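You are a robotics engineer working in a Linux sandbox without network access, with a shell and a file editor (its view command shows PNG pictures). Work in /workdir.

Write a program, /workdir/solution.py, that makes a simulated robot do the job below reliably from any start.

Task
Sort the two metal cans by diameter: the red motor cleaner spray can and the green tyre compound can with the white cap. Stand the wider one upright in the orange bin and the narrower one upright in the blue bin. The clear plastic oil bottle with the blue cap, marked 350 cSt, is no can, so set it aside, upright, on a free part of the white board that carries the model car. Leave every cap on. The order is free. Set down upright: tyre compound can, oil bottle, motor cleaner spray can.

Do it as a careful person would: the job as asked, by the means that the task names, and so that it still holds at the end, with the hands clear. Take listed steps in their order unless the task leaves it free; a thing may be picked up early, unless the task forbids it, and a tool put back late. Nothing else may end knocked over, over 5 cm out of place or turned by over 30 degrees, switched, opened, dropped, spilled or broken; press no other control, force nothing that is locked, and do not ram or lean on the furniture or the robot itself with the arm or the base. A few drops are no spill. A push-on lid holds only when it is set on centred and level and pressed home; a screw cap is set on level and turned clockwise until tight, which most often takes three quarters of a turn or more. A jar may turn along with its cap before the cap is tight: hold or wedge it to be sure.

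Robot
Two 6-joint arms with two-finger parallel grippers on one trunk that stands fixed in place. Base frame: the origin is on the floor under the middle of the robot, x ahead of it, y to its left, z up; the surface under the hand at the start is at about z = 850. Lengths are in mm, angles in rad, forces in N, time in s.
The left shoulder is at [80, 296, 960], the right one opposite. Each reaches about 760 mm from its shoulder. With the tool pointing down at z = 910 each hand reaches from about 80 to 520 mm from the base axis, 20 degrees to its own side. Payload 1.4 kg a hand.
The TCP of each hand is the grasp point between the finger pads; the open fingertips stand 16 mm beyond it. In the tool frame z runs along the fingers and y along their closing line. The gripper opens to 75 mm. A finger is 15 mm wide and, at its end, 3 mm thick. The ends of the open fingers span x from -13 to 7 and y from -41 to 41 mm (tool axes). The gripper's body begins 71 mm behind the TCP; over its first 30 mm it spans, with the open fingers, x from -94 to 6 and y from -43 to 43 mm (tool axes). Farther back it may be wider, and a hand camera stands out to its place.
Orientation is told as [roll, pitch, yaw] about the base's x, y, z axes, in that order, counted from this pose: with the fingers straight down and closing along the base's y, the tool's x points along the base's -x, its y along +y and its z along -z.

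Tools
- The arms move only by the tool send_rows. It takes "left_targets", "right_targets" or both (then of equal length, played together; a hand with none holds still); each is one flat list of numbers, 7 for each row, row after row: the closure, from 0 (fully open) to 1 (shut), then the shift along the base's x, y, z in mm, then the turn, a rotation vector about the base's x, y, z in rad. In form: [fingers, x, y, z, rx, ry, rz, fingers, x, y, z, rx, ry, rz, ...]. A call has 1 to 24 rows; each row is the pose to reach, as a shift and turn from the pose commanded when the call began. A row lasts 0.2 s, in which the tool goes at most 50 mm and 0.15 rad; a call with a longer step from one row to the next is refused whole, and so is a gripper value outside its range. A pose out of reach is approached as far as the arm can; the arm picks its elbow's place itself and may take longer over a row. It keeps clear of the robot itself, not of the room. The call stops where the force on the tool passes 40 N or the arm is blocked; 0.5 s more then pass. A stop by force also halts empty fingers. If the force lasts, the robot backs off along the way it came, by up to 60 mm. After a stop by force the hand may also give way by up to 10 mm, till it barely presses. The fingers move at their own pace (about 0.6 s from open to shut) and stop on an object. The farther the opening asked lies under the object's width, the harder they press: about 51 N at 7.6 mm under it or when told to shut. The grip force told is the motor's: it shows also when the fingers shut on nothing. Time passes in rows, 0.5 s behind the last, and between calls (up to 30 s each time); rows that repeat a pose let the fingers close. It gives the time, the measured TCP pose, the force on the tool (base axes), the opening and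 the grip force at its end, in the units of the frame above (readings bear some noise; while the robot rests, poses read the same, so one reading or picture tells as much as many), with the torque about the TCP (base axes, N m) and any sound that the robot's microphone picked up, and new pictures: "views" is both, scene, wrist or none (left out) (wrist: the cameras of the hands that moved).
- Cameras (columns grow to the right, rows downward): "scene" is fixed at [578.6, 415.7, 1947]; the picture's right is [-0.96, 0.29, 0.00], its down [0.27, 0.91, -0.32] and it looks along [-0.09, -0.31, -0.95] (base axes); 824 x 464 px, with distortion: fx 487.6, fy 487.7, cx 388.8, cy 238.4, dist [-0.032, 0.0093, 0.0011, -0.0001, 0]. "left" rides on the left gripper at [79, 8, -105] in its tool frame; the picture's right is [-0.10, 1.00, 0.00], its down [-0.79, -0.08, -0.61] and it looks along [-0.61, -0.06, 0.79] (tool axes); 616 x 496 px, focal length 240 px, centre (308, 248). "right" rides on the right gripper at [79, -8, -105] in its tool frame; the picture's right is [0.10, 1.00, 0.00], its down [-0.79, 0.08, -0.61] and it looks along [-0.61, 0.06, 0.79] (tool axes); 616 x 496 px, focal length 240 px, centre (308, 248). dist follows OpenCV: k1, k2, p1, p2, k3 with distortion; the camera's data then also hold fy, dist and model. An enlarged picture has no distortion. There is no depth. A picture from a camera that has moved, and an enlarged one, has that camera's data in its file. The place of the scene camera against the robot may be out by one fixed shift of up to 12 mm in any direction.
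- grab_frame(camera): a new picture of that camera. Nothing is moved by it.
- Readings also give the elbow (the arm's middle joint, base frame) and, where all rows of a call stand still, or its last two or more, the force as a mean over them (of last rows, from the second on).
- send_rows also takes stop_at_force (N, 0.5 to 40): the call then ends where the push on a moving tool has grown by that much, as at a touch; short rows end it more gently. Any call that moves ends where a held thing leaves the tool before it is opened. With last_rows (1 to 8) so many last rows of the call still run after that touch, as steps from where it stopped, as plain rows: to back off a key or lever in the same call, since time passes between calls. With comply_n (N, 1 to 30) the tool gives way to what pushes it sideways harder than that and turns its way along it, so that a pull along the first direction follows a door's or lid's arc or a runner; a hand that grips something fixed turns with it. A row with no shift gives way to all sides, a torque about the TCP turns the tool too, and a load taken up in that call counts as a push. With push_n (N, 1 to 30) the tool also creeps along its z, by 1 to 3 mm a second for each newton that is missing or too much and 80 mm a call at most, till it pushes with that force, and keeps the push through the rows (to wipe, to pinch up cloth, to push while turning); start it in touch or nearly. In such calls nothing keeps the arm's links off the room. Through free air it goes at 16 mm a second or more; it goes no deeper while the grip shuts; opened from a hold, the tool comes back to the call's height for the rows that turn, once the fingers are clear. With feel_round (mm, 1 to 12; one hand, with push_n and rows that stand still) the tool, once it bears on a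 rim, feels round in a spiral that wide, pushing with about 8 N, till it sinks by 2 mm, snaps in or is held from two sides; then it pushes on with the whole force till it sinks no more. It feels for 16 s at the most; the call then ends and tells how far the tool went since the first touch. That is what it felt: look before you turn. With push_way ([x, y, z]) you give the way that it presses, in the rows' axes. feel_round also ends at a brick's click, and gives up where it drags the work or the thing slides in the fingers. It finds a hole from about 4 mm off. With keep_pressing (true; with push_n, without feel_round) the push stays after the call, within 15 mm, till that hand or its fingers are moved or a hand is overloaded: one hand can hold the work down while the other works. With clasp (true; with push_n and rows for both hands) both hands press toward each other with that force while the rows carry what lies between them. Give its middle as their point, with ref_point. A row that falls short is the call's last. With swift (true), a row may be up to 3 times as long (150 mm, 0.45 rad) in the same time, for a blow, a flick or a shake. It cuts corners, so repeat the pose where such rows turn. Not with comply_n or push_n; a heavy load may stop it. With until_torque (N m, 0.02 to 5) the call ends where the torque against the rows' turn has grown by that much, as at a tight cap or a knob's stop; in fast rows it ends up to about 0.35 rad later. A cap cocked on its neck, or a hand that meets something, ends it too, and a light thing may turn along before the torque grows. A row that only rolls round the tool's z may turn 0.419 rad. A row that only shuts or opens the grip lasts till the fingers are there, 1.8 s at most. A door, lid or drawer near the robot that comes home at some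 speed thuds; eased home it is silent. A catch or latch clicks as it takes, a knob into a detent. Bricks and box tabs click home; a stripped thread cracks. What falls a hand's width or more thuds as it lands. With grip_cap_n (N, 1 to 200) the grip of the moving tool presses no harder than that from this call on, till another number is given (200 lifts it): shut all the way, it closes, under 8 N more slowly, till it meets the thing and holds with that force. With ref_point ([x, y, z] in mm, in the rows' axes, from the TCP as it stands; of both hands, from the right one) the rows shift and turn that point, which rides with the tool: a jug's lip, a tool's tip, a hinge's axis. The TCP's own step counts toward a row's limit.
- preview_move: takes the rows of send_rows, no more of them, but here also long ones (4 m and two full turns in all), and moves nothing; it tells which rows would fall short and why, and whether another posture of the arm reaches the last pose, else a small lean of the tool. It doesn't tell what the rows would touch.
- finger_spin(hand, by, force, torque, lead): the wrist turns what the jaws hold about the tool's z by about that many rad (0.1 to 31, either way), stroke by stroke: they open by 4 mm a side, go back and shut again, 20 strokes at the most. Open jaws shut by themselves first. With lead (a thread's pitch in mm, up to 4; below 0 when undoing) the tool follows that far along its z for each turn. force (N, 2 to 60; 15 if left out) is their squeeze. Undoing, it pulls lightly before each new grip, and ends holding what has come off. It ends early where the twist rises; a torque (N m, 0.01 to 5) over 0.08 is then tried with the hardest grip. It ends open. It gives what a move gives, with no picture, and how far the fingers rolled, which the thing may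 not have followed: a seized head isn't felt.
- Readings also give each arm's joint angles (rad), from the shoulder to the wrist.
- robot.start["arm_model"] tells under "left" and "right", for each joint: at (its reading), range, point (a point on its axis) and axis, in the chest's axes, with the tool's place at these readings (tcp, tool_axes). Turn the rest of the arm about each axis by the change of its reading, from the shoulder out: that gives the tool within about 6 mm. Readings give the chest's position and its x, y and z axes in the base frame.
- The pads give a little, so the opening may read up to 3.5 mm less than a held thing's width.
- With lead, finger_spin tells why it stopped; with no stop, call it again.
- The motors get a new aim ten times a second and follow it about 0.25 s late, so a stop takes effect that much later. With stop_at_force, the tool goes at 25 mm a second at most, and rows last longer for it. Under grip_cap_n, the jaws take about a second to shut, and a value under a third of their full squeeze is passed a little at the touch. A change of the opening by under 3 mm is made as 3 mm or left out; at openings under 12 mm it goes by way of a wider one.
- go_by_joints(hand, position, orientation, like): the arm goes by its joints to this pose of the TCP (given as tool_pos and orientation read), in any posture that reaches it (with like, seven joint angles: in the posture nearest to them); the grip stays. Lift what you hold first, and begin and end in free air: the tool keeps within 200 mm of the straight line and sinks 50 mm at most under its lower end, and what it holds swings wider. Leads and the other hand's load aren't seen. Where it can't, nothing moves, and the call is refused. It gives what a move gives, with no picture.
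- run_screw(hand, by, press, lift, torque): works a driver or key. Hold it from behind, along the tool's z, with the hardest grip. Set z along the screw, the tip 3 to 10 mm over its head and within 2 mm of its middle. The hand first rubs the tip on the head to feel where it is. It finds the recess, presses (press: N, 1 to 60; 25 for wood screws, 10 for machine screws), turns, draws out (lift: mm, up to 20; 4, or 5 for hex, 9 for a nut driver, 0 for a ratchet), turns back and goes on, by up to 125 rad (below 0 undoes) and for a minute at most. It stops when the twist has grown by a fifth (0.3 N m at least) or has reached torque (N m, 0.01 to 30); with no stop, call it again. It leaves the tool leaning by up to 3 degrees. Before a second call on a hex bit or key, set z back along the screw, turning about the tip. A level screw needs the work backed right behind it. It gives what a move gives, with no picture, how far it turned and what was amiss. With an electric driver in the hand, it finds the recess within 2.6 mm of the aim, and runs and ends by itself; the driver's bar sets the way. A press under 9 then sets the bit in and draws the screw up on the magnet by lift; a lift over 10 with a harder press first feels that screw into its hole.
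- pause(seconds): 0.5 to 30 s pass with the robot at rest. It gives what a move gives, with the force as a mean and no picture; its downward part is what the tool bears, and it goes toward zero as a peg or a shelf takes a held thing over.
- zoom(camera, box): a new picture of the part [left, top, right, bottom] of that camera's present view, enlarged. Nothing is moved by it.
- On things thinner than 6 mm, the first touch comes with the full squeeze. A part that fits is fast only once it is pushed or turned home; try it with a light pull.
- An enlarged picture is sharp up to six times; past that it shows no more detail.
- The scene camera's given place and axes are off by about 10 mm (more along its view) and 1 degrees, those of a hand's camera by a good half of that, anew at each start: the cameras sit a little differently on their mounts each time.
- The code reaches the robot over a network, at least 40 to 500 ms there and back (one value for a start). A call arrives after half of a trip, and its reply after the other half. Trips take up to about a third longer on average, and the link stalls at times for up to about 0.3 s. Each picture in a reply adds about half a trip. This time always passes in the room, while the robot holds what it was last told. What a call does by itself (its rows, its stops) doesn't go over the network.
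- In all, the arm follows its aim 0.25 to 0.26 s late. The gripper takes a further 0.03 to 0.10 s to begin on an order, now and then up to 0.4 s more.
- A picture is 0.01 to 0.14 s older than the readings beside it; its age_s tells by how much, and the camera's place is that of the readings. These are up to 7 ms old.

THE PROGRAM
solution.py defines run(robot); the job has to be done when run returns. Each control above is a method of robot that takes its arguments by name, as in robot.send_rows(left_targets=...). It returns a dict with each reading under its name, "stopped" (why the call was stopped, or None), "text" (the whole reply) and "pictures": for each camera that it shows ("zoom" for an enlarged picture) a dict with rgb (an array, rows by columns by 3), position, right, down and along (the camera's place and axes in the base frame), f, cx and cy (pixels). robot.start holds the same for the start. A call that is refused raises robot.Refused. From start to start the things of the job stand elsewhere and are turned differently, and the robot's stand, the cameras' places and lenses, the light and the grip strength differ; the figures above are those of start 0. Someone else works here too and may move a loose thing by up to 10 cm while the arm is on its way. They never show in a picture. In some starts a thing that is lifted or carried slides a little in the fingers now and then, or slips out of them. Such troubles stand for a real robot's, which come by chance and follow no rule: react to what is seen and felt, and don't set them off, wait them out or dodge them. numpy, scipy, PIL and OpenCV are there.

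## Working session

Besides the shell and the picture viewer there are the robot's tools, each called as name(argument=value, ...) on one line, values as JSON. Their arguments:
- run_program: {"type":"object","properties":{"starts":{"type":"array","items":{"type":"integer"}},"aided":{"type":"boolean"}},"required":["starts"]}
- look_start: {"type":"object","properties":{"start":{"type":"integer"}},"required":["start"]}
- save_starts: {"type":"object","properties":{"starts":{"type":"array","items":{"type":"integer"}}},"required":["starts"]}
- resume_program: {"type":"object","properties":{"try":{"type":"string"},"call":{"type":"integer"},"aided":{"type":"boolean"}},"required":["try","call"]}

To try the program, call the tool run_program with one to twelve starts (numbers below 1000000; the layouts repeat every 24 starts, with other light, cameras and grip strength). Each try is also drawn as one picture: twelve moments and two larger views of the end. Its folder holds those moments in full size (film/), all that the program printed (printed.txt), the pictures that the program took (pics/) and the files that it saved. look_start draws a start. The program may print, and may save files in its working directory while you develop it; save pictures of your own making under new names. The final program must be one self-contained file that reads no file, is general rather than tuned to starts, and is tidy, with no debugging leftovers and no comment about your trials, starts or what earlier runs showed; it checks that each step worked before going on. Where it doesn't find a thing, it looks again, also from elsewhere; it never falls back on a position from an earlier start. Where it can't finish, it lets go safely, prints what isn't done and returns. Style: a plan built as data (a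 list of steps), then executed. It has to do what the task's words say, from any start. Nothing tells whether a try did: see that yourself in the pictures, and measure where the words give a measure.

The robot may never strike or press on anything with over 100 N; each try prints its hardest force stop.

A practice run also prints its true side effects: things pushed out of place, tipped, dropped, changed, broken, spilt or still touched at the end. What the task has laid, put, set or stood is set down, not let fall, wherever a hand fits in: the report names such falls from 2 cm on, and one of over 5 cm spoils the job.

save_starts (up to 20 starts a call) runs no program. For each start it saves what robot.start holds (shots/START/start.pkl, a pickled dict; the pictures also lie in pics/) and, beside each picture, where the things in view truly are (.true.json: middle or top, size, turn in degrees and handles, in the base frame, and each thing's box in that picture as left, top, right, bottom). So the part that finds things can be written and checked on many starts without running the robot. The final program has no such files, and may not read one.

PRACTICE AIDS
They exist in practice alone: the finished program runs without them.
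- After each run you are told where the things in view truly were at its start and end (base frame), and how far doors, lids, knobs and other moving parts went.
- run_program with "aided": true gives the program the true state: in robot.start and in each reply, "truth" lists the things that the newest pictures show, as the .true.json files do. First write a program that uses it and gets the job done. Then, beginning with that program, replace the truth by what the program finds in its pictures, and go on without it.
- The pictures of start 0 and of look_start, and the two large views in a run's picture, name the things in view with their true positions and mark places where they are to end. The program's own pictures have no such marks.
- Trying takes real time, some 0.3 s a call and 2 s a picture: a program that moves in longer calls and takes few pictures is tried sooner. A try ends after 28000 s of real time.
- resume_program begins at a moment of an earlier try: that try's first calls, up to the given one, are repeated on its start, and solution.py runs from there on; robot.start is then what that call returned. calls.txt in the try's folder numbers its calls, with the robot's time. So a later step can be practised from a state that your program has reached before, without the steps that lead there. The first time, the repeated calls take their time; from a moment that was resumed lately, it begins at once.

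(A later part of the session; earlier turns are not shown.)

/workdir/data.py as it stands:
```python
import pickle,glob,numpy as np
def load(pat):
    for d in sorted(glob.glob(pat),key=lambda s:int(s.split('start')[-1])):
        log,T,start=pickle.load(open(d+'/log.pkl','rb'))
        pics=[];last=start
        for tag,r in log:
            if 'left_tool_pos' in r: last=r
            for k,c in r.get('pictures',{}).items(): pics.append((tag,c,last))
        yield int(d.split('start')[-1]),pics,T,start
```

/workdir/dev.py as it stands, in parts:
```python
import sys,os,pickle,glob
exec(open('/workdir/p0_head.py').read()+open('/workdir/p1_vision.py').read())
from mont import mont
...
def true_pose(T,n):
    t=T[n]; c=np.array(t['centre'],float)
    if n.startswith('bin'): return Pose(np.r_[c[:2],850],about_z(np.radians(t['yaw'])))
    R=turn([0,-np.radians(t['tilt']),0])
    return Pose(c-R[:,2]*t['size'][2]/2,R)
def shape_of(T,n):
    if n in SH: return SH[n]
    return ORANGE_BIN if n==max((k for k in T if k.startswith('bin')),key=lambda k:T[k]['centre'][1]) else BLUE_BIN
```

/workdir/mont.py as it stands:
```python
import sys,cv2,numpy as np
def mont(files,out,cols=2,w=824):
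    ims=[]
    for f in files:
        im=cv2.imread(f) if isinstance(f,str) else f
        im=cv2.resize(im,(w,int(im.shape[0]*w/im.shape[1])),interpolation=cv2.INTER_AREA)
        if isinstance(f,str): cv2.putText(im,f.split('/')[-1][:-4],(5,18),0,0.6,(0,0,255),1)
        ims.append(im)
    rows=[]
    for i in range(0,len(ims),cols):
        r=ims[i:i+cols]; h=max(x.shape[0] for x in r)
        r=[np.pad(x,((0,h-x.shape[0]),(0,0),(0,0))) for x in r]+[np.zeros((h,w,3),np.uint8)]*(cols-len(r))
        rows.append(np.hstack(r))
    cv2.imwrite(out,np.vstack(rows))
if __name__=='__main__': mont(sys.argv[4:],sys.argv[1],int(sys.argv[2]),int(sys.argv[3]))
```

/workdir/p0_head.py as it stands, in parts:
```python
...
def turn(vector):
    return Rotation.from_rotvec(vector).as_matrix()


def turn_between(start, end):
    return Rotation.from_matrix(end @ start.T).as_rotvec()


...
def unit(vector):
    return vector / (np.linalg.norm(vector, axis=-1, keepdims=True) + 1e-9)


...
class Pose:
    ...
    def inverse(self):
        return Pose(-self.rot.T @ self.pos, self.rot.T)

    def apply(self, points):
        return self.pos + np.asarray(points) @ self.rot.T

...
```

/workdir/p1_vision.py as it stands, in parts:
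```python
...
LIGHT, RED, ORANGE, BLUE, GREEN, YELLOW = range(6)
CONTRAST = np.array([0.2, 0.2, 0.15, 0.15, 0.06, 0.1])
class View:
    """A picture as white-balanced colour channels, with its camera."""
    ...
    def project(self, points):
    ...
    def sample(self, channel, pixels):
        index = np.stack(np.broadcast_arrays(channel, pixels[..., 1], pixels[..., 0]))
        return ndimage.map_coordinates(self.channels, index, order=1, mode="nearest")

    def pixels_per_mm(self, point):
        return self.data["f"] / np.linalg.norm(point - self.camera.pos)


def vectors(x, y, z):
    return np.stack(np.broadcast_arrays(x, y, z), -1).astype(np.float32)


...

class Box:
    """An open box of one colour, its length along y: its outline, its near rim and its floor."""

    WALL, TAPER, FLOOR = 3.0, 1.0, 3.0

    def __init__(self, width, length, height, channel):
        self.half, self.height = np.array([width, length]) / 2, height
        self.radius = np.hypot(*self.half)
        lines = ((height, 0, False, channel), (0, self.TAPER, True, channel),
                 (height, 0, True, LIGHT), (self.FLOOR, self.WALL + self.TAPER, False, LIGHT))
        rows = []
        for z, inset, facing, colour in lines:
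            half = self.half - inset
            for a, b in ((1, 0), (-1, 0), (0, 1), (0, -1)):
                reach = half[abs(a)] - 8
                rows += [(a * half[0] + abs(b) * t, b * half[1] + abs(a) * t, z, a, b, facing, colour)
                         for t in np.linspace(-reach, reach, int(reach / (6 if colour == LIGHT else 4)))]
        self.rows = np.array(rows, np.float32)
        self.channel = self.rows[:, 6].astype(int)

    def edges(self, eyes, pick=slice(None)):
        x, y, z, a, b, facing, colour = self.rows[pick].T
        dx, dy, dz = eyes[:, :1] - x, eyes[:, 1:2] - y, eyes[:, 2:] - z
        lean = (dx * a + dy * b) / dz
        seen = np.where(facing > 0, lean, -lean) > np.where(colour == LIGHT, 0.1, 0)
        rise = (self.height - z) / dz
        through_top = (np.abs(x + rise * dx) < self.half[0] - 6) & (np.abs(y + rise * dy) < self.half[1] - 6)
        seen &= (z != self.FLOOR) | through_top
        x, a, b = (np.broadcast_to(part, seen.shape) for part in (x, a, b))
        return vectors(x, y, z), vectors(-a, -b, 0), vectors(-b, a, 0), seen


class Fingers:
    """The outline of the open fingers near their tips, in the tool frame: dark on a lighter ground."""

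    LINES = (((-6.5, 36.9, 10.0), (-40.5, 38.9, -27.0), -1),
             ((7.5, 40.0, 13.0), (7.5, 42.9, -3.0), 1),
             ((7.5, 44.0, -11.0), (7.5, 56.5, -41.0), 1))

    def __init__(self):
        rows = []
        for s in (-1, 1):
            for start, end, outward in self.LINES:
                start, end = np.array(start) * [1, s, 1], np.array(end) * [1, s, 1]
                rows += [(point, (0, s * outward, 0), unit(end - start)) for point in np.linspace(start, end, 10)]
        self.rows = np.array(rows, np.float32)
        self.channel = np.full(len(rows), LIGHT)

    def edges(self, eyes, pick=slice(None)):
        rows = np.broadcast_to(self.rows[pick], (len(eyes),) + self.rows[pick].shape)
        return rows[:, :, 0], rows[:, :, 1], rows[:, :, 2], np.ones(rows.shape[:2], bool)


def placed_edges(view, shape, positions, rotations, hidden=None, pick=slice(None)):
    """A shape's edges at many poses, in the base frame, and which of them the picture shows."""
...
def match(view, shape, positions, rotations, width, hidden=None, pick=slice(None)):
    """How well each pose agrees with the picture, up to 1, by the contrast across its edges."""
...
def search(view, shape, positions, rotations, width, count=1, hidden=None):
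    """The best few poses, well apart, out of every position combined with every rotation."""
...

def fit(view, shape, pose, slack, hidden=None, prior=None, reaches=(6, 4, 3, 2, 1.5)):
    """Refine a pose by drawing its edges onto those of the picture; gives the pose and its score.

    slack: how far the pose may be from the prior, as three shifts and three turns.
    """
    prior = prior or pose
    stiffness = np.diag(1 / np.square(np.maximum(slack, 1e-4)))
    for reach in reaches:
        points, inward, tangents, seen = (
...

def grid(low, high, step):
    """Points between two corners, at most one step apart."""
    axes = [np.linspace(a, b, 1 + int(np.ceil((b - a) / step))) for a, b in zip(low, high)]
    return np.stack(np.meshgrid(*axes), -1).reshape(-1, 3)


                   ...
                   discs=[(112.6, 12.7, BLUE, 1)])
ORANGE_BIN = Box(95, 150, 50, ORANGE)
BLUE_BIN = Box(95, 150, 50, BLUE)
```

View /workdir/v/a.png

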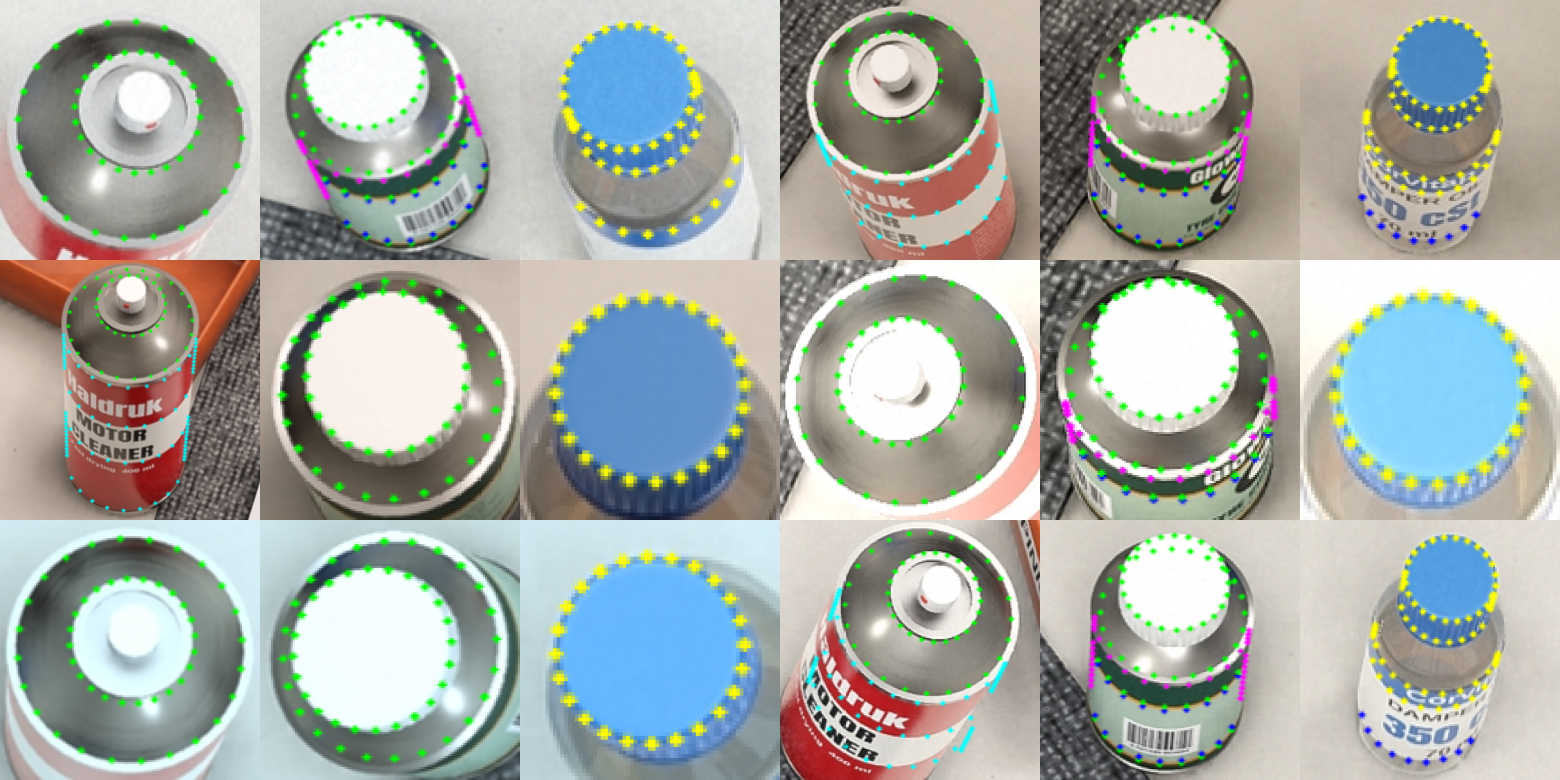

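```bash
cd /workdir; python3 - <<'E'
s=open('p1_vision.py').read()
a=s.index('class Box:'); b=s.index('class Fingers:')
s=s[:a]+'''class Box:
    """A box standing on its origin, described by level edges on its four sides.

    lines: (z, inset, facing, channel, sign); an edge shows where its side faces the camera
    (facing 1), faces away (-1) or either (0), with more (+1) or less (-1) of the colour inside
    """

    def __init__(self, size, height, lines, spacing):
        self.half, self.height = np.array(size) / 2, height
        self.radius = np.hypot(*self.half)
        rows = []
        for z, inset, facing, channel, sign in lines:
            half = self.half - inset
            for a, b in ((1, 0), (-1, 0), (0, 1), (0, -1)):
                reach = half[abs(a)] - 8
                rows += [(a * half[0] + abs(b) * t, b * half[1] + abs(a) * t, z, a, b, facing, sign, channel)
                         for t in np.linspace(-reach, reach, int(2 * reach / spacing))]
        self.rows = np.array(rows, np.float32)
        self.channel = self.rows[:, 7].astype(int)

    def edges(self, eyes, pick=slice(None)):
        x, y, z, a, b, facing, sign, _ = self.rows[pick].T
        dx, dy, dz = eyes[:, :1] - x, eyes[:, 1:2] - y, eyes[:, 2:] - z
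        seen = facing * (dx * a + dy * b) >= 0
        rise = (self.height - z) / np.maximum(dz, 1)
        through_top = (np.abs(x + rise * dx) < self.half[0] - 4) & (np.abs(y + rise * dy) < self.half[1] - 4)
        seen &= (facing >= 0) | (z == self.height) | through_top
        x, a, b = (np.broadcast_to(part, seen.shape) for part in (x, a, b))
        return vectors(x, y, z), vectors(-a * sign, -b * sign, 0), vectors(-b, a, 0), seen


def parts_bin(colour):
    return Box((95, 150), 50, spacing=9, lines=[
        (50, 0, -1, colour, 1), (0, 1, 1, colour, 1), (50, 0, 1, LIGHT, 1), (3, 4, -1, LIGHT, 1)])


'''+s[b:]
a=s.index('ORANGE_BIN = Box')
s=s[:a]+'''ORANGE_BIN, BLUE_BIN = parts_bin(ORANGE), parts_bin(BLUE)
BOARD = Box((419, 295), 17, spacing=12, lines=[(17, 0, 0, LIGHT, 1)])


'''
a=s.index('def fit('); b=s.index('def grid(')
s=s[:a]+'''def fit(view, shape, pose, slack, hidden=None, prior=None, pivot=None, reaches=(8, 6, 4, 3, 2, 1.5)):
    """Refine a pose by drawing its edges onto those of the picture; gives the pose and its score.

    slack: how far the pose may be from the prior, as three shifts and three turns about the pivot
    """
    prior = prior or pose
    anchor = np.zeros(3) if pivot is None else prior.inverse().apply(pivot)
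    stiffness = np.diag(1 / np.square(np.maximum(slack, 1e-4)))
    for reach in reaches:
        points, inward, tangents, seen = (
            part[0] for part in placed_edges(view, shape, pose.pos[None], pose.rot[None], hidden))
        points, inward, tangents, channel = points[seen], inward[seen], tangents[seen], shape.channel[seen]
        if len(points) < 8:
            return pose, 0.0
        pixels = view.project(points)
        normals = unit(view.project(points + tangents) - pixels)[:, ::-1] * [1, -1]
        normals *= np.sign(((view.project(points + inward) - pixels) * normals).sum(1))[:, None]
        span = max(2.0, reach * view.pixels_per_mm(points.mean(0)))
        steps = np.linspace(-span, span, 41)
        lines = pixels[:, None] + steps[:, None] * normals[:, None]
        rise = (view.sample(channel[:, None], lines + 1.2 * normals[:, None])
                - view.sample(channel[:, None], lines - 1.2 * normals[:, None]))
        best = (rise * (1 - 0.4 * (steps / span) ** 2)).argmax(1)
        strength = np.clip(rise[np.arange(len(best)), best] / (0.6 * CONTRAST[channel]), 0, 1) ** 2
        strength *= (best > 0) & (best < len(steps) - 1)
        centre = pose.apply(anchor)
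        by_shift = np.stack([((view.project(points + e) - pixels) * normals).sum(1) for e in np.eye(3)], 1)
        jacobian = np.hstack([by_shift, np.cross(points - centre, by_shift)])
        offset = np.r_[centre - prior.apply(anchor), turn_between(prior.rot, pose.rot)]
        change = np.zeros(6)
        for tolerance in (span, span / 2, span / 4, span / 4):
            weights = strength / (1 + ((steps[best] - jacobian @ change) / max(tolerance, 0.7)) ** 2) ** 2 / 2
            change = np.linalg.solve((jacobian.T * weights) @ jacobian + stiffness,
                                     (jacobian.T * weights) @ steps[best] - stiffness @ offset)
        rot = turn(change[3:]) @ pose.rot
        pose = Pose(centre + change[:3] - rot @ anchor, rot)
    width = max(2.0, 2 / view.pixels_per_mm(pose.pos))
    return pose, match(view, shape, pose.pos[None], pose.rot[None], width, hidden)[0]


'''+s[b:]
open('p1_vision.py','w').write(s)
E
cat >> dev.py <<'E'
def shots():
    import json
    for s in sorted(int(x) for x in os.listdir('shots')):
        st=pickle.load(open(f'shots/{s}/start.pkl','rb')); T={}
        for t in json.load(open(f'shots/{s}/pics/000_scene.true.json'))['things']: T[t['name'] if t['name']!='parts bin' else 'bin%d'%round(t['centre'][1])]=t
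        yield s,st,T
class Multi:
    def __init__(s,items): s.items=items; s.channel=np.concatenate([a.channel for a,b in items])
    def edges(s,eyes,pick=slice(None)):
        out=[]
        for sh,p in s.items:
            P,N,T,v=sh.edges(p.inverse().apply(eyes)); out.append((p.apply(P),N@p.rot.T,T@p.rot.T,v))
        return [np.concatenate(x,1)[:,pick] for x in zip(*out)]
def true_cam(c,T):
    v=View(c); items=[(shape_of(T,n),true_pose(T,n)) for n in T if n.startswith('bin')]+[(BOARD,Pose(np.r_[T['set-up board']['centre'][:2],850.]))]
    M=Multi(items); p=search(v,M,grid([-60,-60,0],[60,60,0],4),np.eye(3),5)[0]
    p,sc=fit(v,M,p,[30,30,30,.03,.03,.03],pivot=np.array([500,0,850.]),reaches=(16,12,8,6,4,3,2))
    return p.inverse(),sc
E
cat > t5.py <<'E'
from dev import *
from scipy.optimize import least_squares
V=[]
for s,st,T in shots():
    C,sc=true_cam(st['pictures']['scene'],T); V.append((s,View(st['pictures']['scene'],C),C))
print([round(float(np.linalg.norm(C.apply([450,0,850])-[450,0,850]))) for s,v,C in V])
ims=[]
for z in (880,900,920):
    X,Y=np.meshgrid(np.arange(-200,200,1.),np.arange(-450,450,1.)); uv=[v.project(vectors(X,Y,z)).astype(np.float32) for s,v,C in V]
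    A=np.array([cv2.remap(v.channels[0],q[...,0],q[...,1],1,borderValue=np.nan) for (s,v,C),q in zip(V,uv)])
    im=cv2.cvtColor(np.clip(np.nan_to_num(np.nanmedian(A,0))*350,0,255).astype(np.uint8),cv2.COLOR_GRAY2BGR)
    for k in range(0,900,50): im[k,::10]=(0,0,255)
    for k in range(0,400,50): im[::10,k]=(0,0,255)
    ims.append(im)
mont(ims,'v/a.png',3,400)
E
python3 t5.py 2>/dev/null
```

```text
[36, 17, 24, 18, 14, 20, 27, 6, 16, 20, 10, 20, 8, 16, 23, 23, 19, 21, 59, 25, 15, 5, 13, 25, 21, 5, 23, 21, 22, 8, 49]
```

View /workdir/v/a.png

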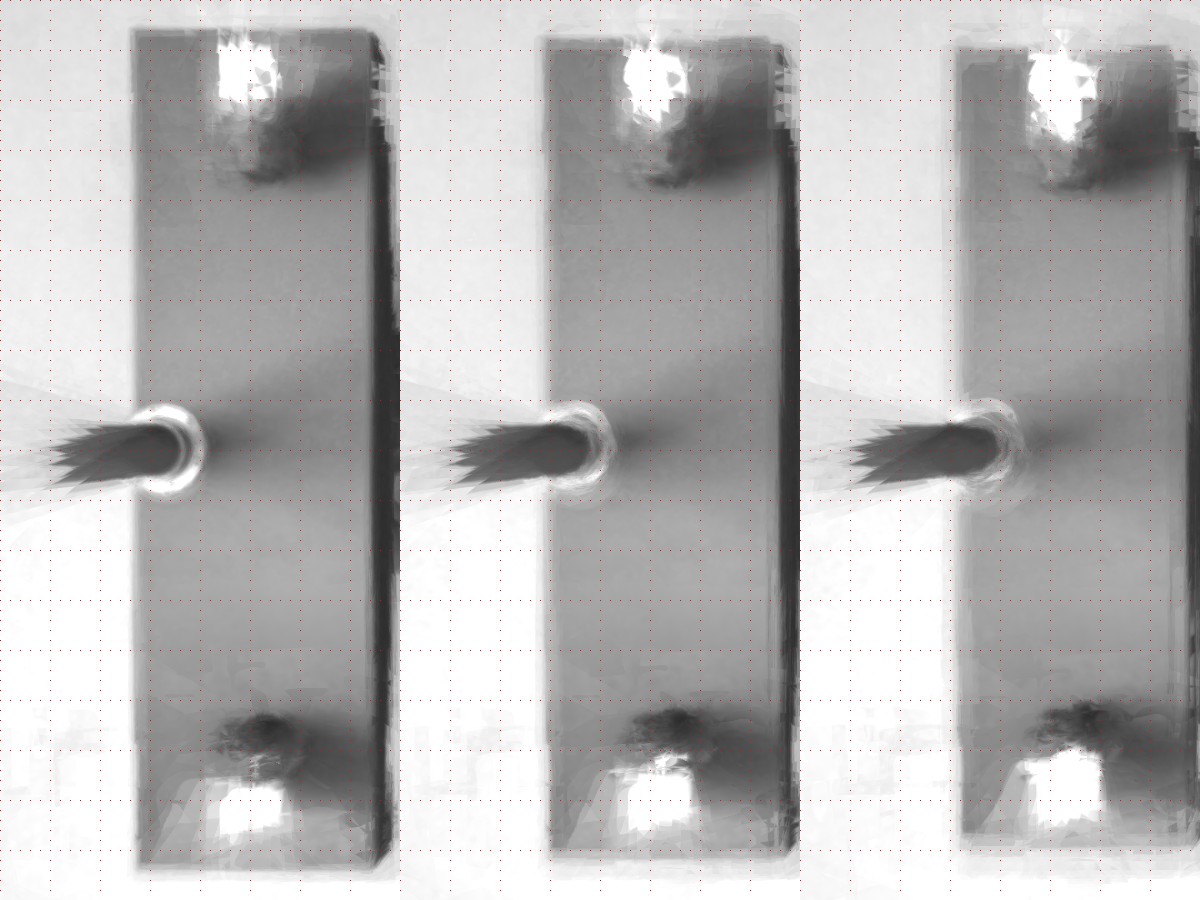

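```bash
cd /workdir; cat > t5.py <<'E'
from dev import *
from scipy.optimize import minimize
V=[]
for s,st,T in shots():
    C,sc=true_cam(st['pictures']['scene'],T); V.append((s,View(st['pictures']['scene'],C),C,st))
def mk(q):
    x0,x1,hy,z,t=q
    return Box((x1-x0,2*hy),t,spacing=14.0*hy/420,lines=[(t,0,-1,LIGHT,-1),(0,0,1,LIGHT,-1),(t,0,1,LIGHT,1)]),Pose(np.array([(x0+x1)/2,0,z-t]))
def f(q):
    sh,p=mk(q); return -np.mean([match(v,sh,p.pos[None],p.rot[None],3)[0] for s,v,C,st in V])
q=np.array([-68,170,422,874,35.]); r=minimize(f,q,method='Nelder-Mead',options=dict(initial_simplex=np.vstack([q,q+5*np.eye(5)]),maxfev=400)); print(r.x,r.fun)
for q in (r.x,np.round(r.x/5)*5):
  sh,p=mk(q); E=[];S=[]
  for s,_,C,st in V:
    v=View(st['pictures']['scene']); a=search(v,sh,p.pos+grid([-70,-70,0],[70,70,0],4),np.eye(3),6)[0]
    a,sc=fit(v,sh,a,[9,9,14,.017,.017,.017],prior=p,pivot=v.camera.pos,reaches=(20,15,10,8,6,4,3))
    K=p@a.inverse(); X=np.array([[450,-300,880],[450,300,880.]]); E.append((K.apply(C.inverse().apply(X))-X).ravel()); S.append(sc)
  E=np.array(E); print(q,E.mean(0),E.std(0),np.abs(E).max(0),np.round(np.array(S)*100))
E
python3 t5.py 2>/dev/null
```

```text
[-69.  170.6 422.6 874.6  38.5] -0.26679404810668356
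[-69.  170.6 422.6 874.6  38.5] [-0.4 -0.8 -7.2 -0.3 -0.9 -4.4] [ 5.1 16.6 11.5  4.9 16.6  9.3] [11.8 64.1 28.7 12.7 64.8 21.8] [45. 47. 57. 21. 56. 44. 54. 38. 24. 41. 28. 40. 40. 43. 64. 48. 19. 49. 29. 24. 60. 43. 42. 47. 54. 53. 58. 50. 39. 48. 50.]
[-70. 170. 425. 875.  40.] [ 0.7 -2.5 -3.   0.3 -2.6 -0.9] [ 4.1 13.   9.8  3.4 13.1  6.4] [11.5 65.9 23.4  6.1 66.6 13.1] [46. 48. 57. 22. 56. 46. 53. 43. 24. 41. 29. 42. 42. 46. 64. 50. 18. 51. 29. 24. 61. 43. 42. 48. 53. 53. 58. 51. 40. 52. 51.]
```

```bash
cd /workdir; python3 - <<'E'
s=open('p1_vision.py').read()
s=s.replace('''with more (+1) or less (-1) of the colour inside
    """

    def __init__(self, size, height, lines, spacing):''','''with more (+1) or less (-1) of the colour inside
    disc: (x, y, z, radius), a light circle on its top
    """

    def __init__(self, size, height, lines, spacing, disc=None):''')
s=s.replace('''int(2 * reach / spacing))]
''','''int(2 * reach / spacing))]
        if disc:
            x, y, z, r = disc
            rows += [(x + r * np.cos(t), y + r * np.sin(t), z, np.cos(t), np.sin(t), 0, 1, LIGHT)
                     for t in np.linspace(-1.9, 1.9, 50)]
''')
open('p1_vision.py','w').write(s)
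E
cat > t5.py <<'E'
from dev import *
import warnings; warnings.simplefilter('ignore')
D=[(s,st['pictures']['scene'],T) for s,st,T in shots()]+[(100+s,pics[0][1],T) for s,pics,T,st in load('runs/006_*')]
V=[(s,c,true_cam(c,T)[0],T) for s,c,T in D]
from scipy.optimize import minimize
def mk(q):
    x0,x1,hy,z,t,fx,fz,fr=q
    return Box((x1-x0,2*hy),t,spacing=18.0*hy/420,lines=[(t,0,-1,LIGHT,-1),(t,0,1,LIGHT,1)],disc=(fx-(x0+x1)/2,0,t+fz,fr)),Pose(np.array([(x0+x1)/2,0,z-t]))
q=np.array([-70,170,422,875,40.,-40,6,44])
for it in range(3):
    sh,p=mk(q); W=[]
    for s,c,C,T in V:
        v=View(c,C); M=Multi([(shape_of(T,n),true_pose(T,n)) for n in T if n.startswith('bin')]+[(BOARD,Pose(np.r_[T['set-up board']['centre'][:2],850.])),(sh,p)])
        a,sc=fit(v,M,Pose(np.zeros(3)),[30,30,30,.03,.03,.03],pivot=np.array([500,0,850.]),reaches=(12,8,6,4,3,2)); W.append((s,c,a.inverse()@C,T))
    V=W; vs=[View(c,C) for s,c,C,T in V]
    def f(q):
        sh,p=mk(q); return -np.mean([match(v,sh,p.pos[None],p.rot[None],2.5)[0] for v in vs])
    r=minimize(f,q,method='Nelder-Mead',options=dict(initial_simplex=np.vstack([q,q+2*np.eye(8)]),maxfev=400)); q=r.x; q[4]=40; print(q,r.fun)
sh,p=mk(q); E=[];S=[]
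for s,c,C,T in V:
    v=View(c); a=search(v,sh,p.pos+grid([-80,-80,0],[80,80,0],4),np.eye(3),6)[0]
    a,sc=fit(v,sh,a,[9,9,14,.017,.017,.017],prior=p,pivot=v.camera.pos,reaches=(20,15,10,8,6,4,3))
    K=p@a.inverse(); X=np.array([[450,-300,880],[450,300,880.]]); E.append((K.apply(C.inverse().apply(X))-X).ravel()); S.append(sc)
    if np.abs(E[-1]).max()>9: print(s,E[-1],sc)
E=np.array(E); print(E.mean(0),E.std(0),np.abs(E).max(0),np.round(np.array(S)*100))
pickle.dump({s:C for s,c,C,T in V},open('truecam.pkl','wb'))
E
python3 t5.py 2>&1 | tail -20
```

```text
[-69.9 168.8 423.5 874.5  40.  -38.5   5.6  43.8] -0.43917097129755717
[-69.4 168.2 424.8 874.3  40.  -37.7   4.5  43.6] -0.46719745852484573
[-69.6 168.3 426.4 874.   40.  -37.3   3.9  43.2] -0.48609284219837146
9 [ 1.6 -1.5  2.3  2.8 -1.5 10.3] 0.6478274658656585
20 [ -5.5  -6.1  -9.2  -6.2  -6.1 -12.8] 0.4841291545256114
21 [ 2.4 -0.9  4.3  3.6 -0.9 10.5] 0.4856666869210124
33 [ -1.    9.5 -10.5  -2.    9.5 -13.1] 0.5243897623401905
120 [ -5.6  -6.1  -9.2  -6.4  -6.2 -12.8] 0.5082155469402225
[-0.9 -0.1 -1.9 -0.8 -0.1 -1.3] [2.5 3.7 4.5 2.9 3.7 5.9] [ 5.6  9.5 10.5  6.4  9.5 13.1] [52. 62. 70. 47. 63. 68. 57. 68. 50. 65. 42. 58. 56. 57. 70. 70. 45. 62. 48. 49. 73. 69. 61. 65. 64. 60. 70. 56. 61. 71. 52. 64. 45. 65. 46. 72. 51.]
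```

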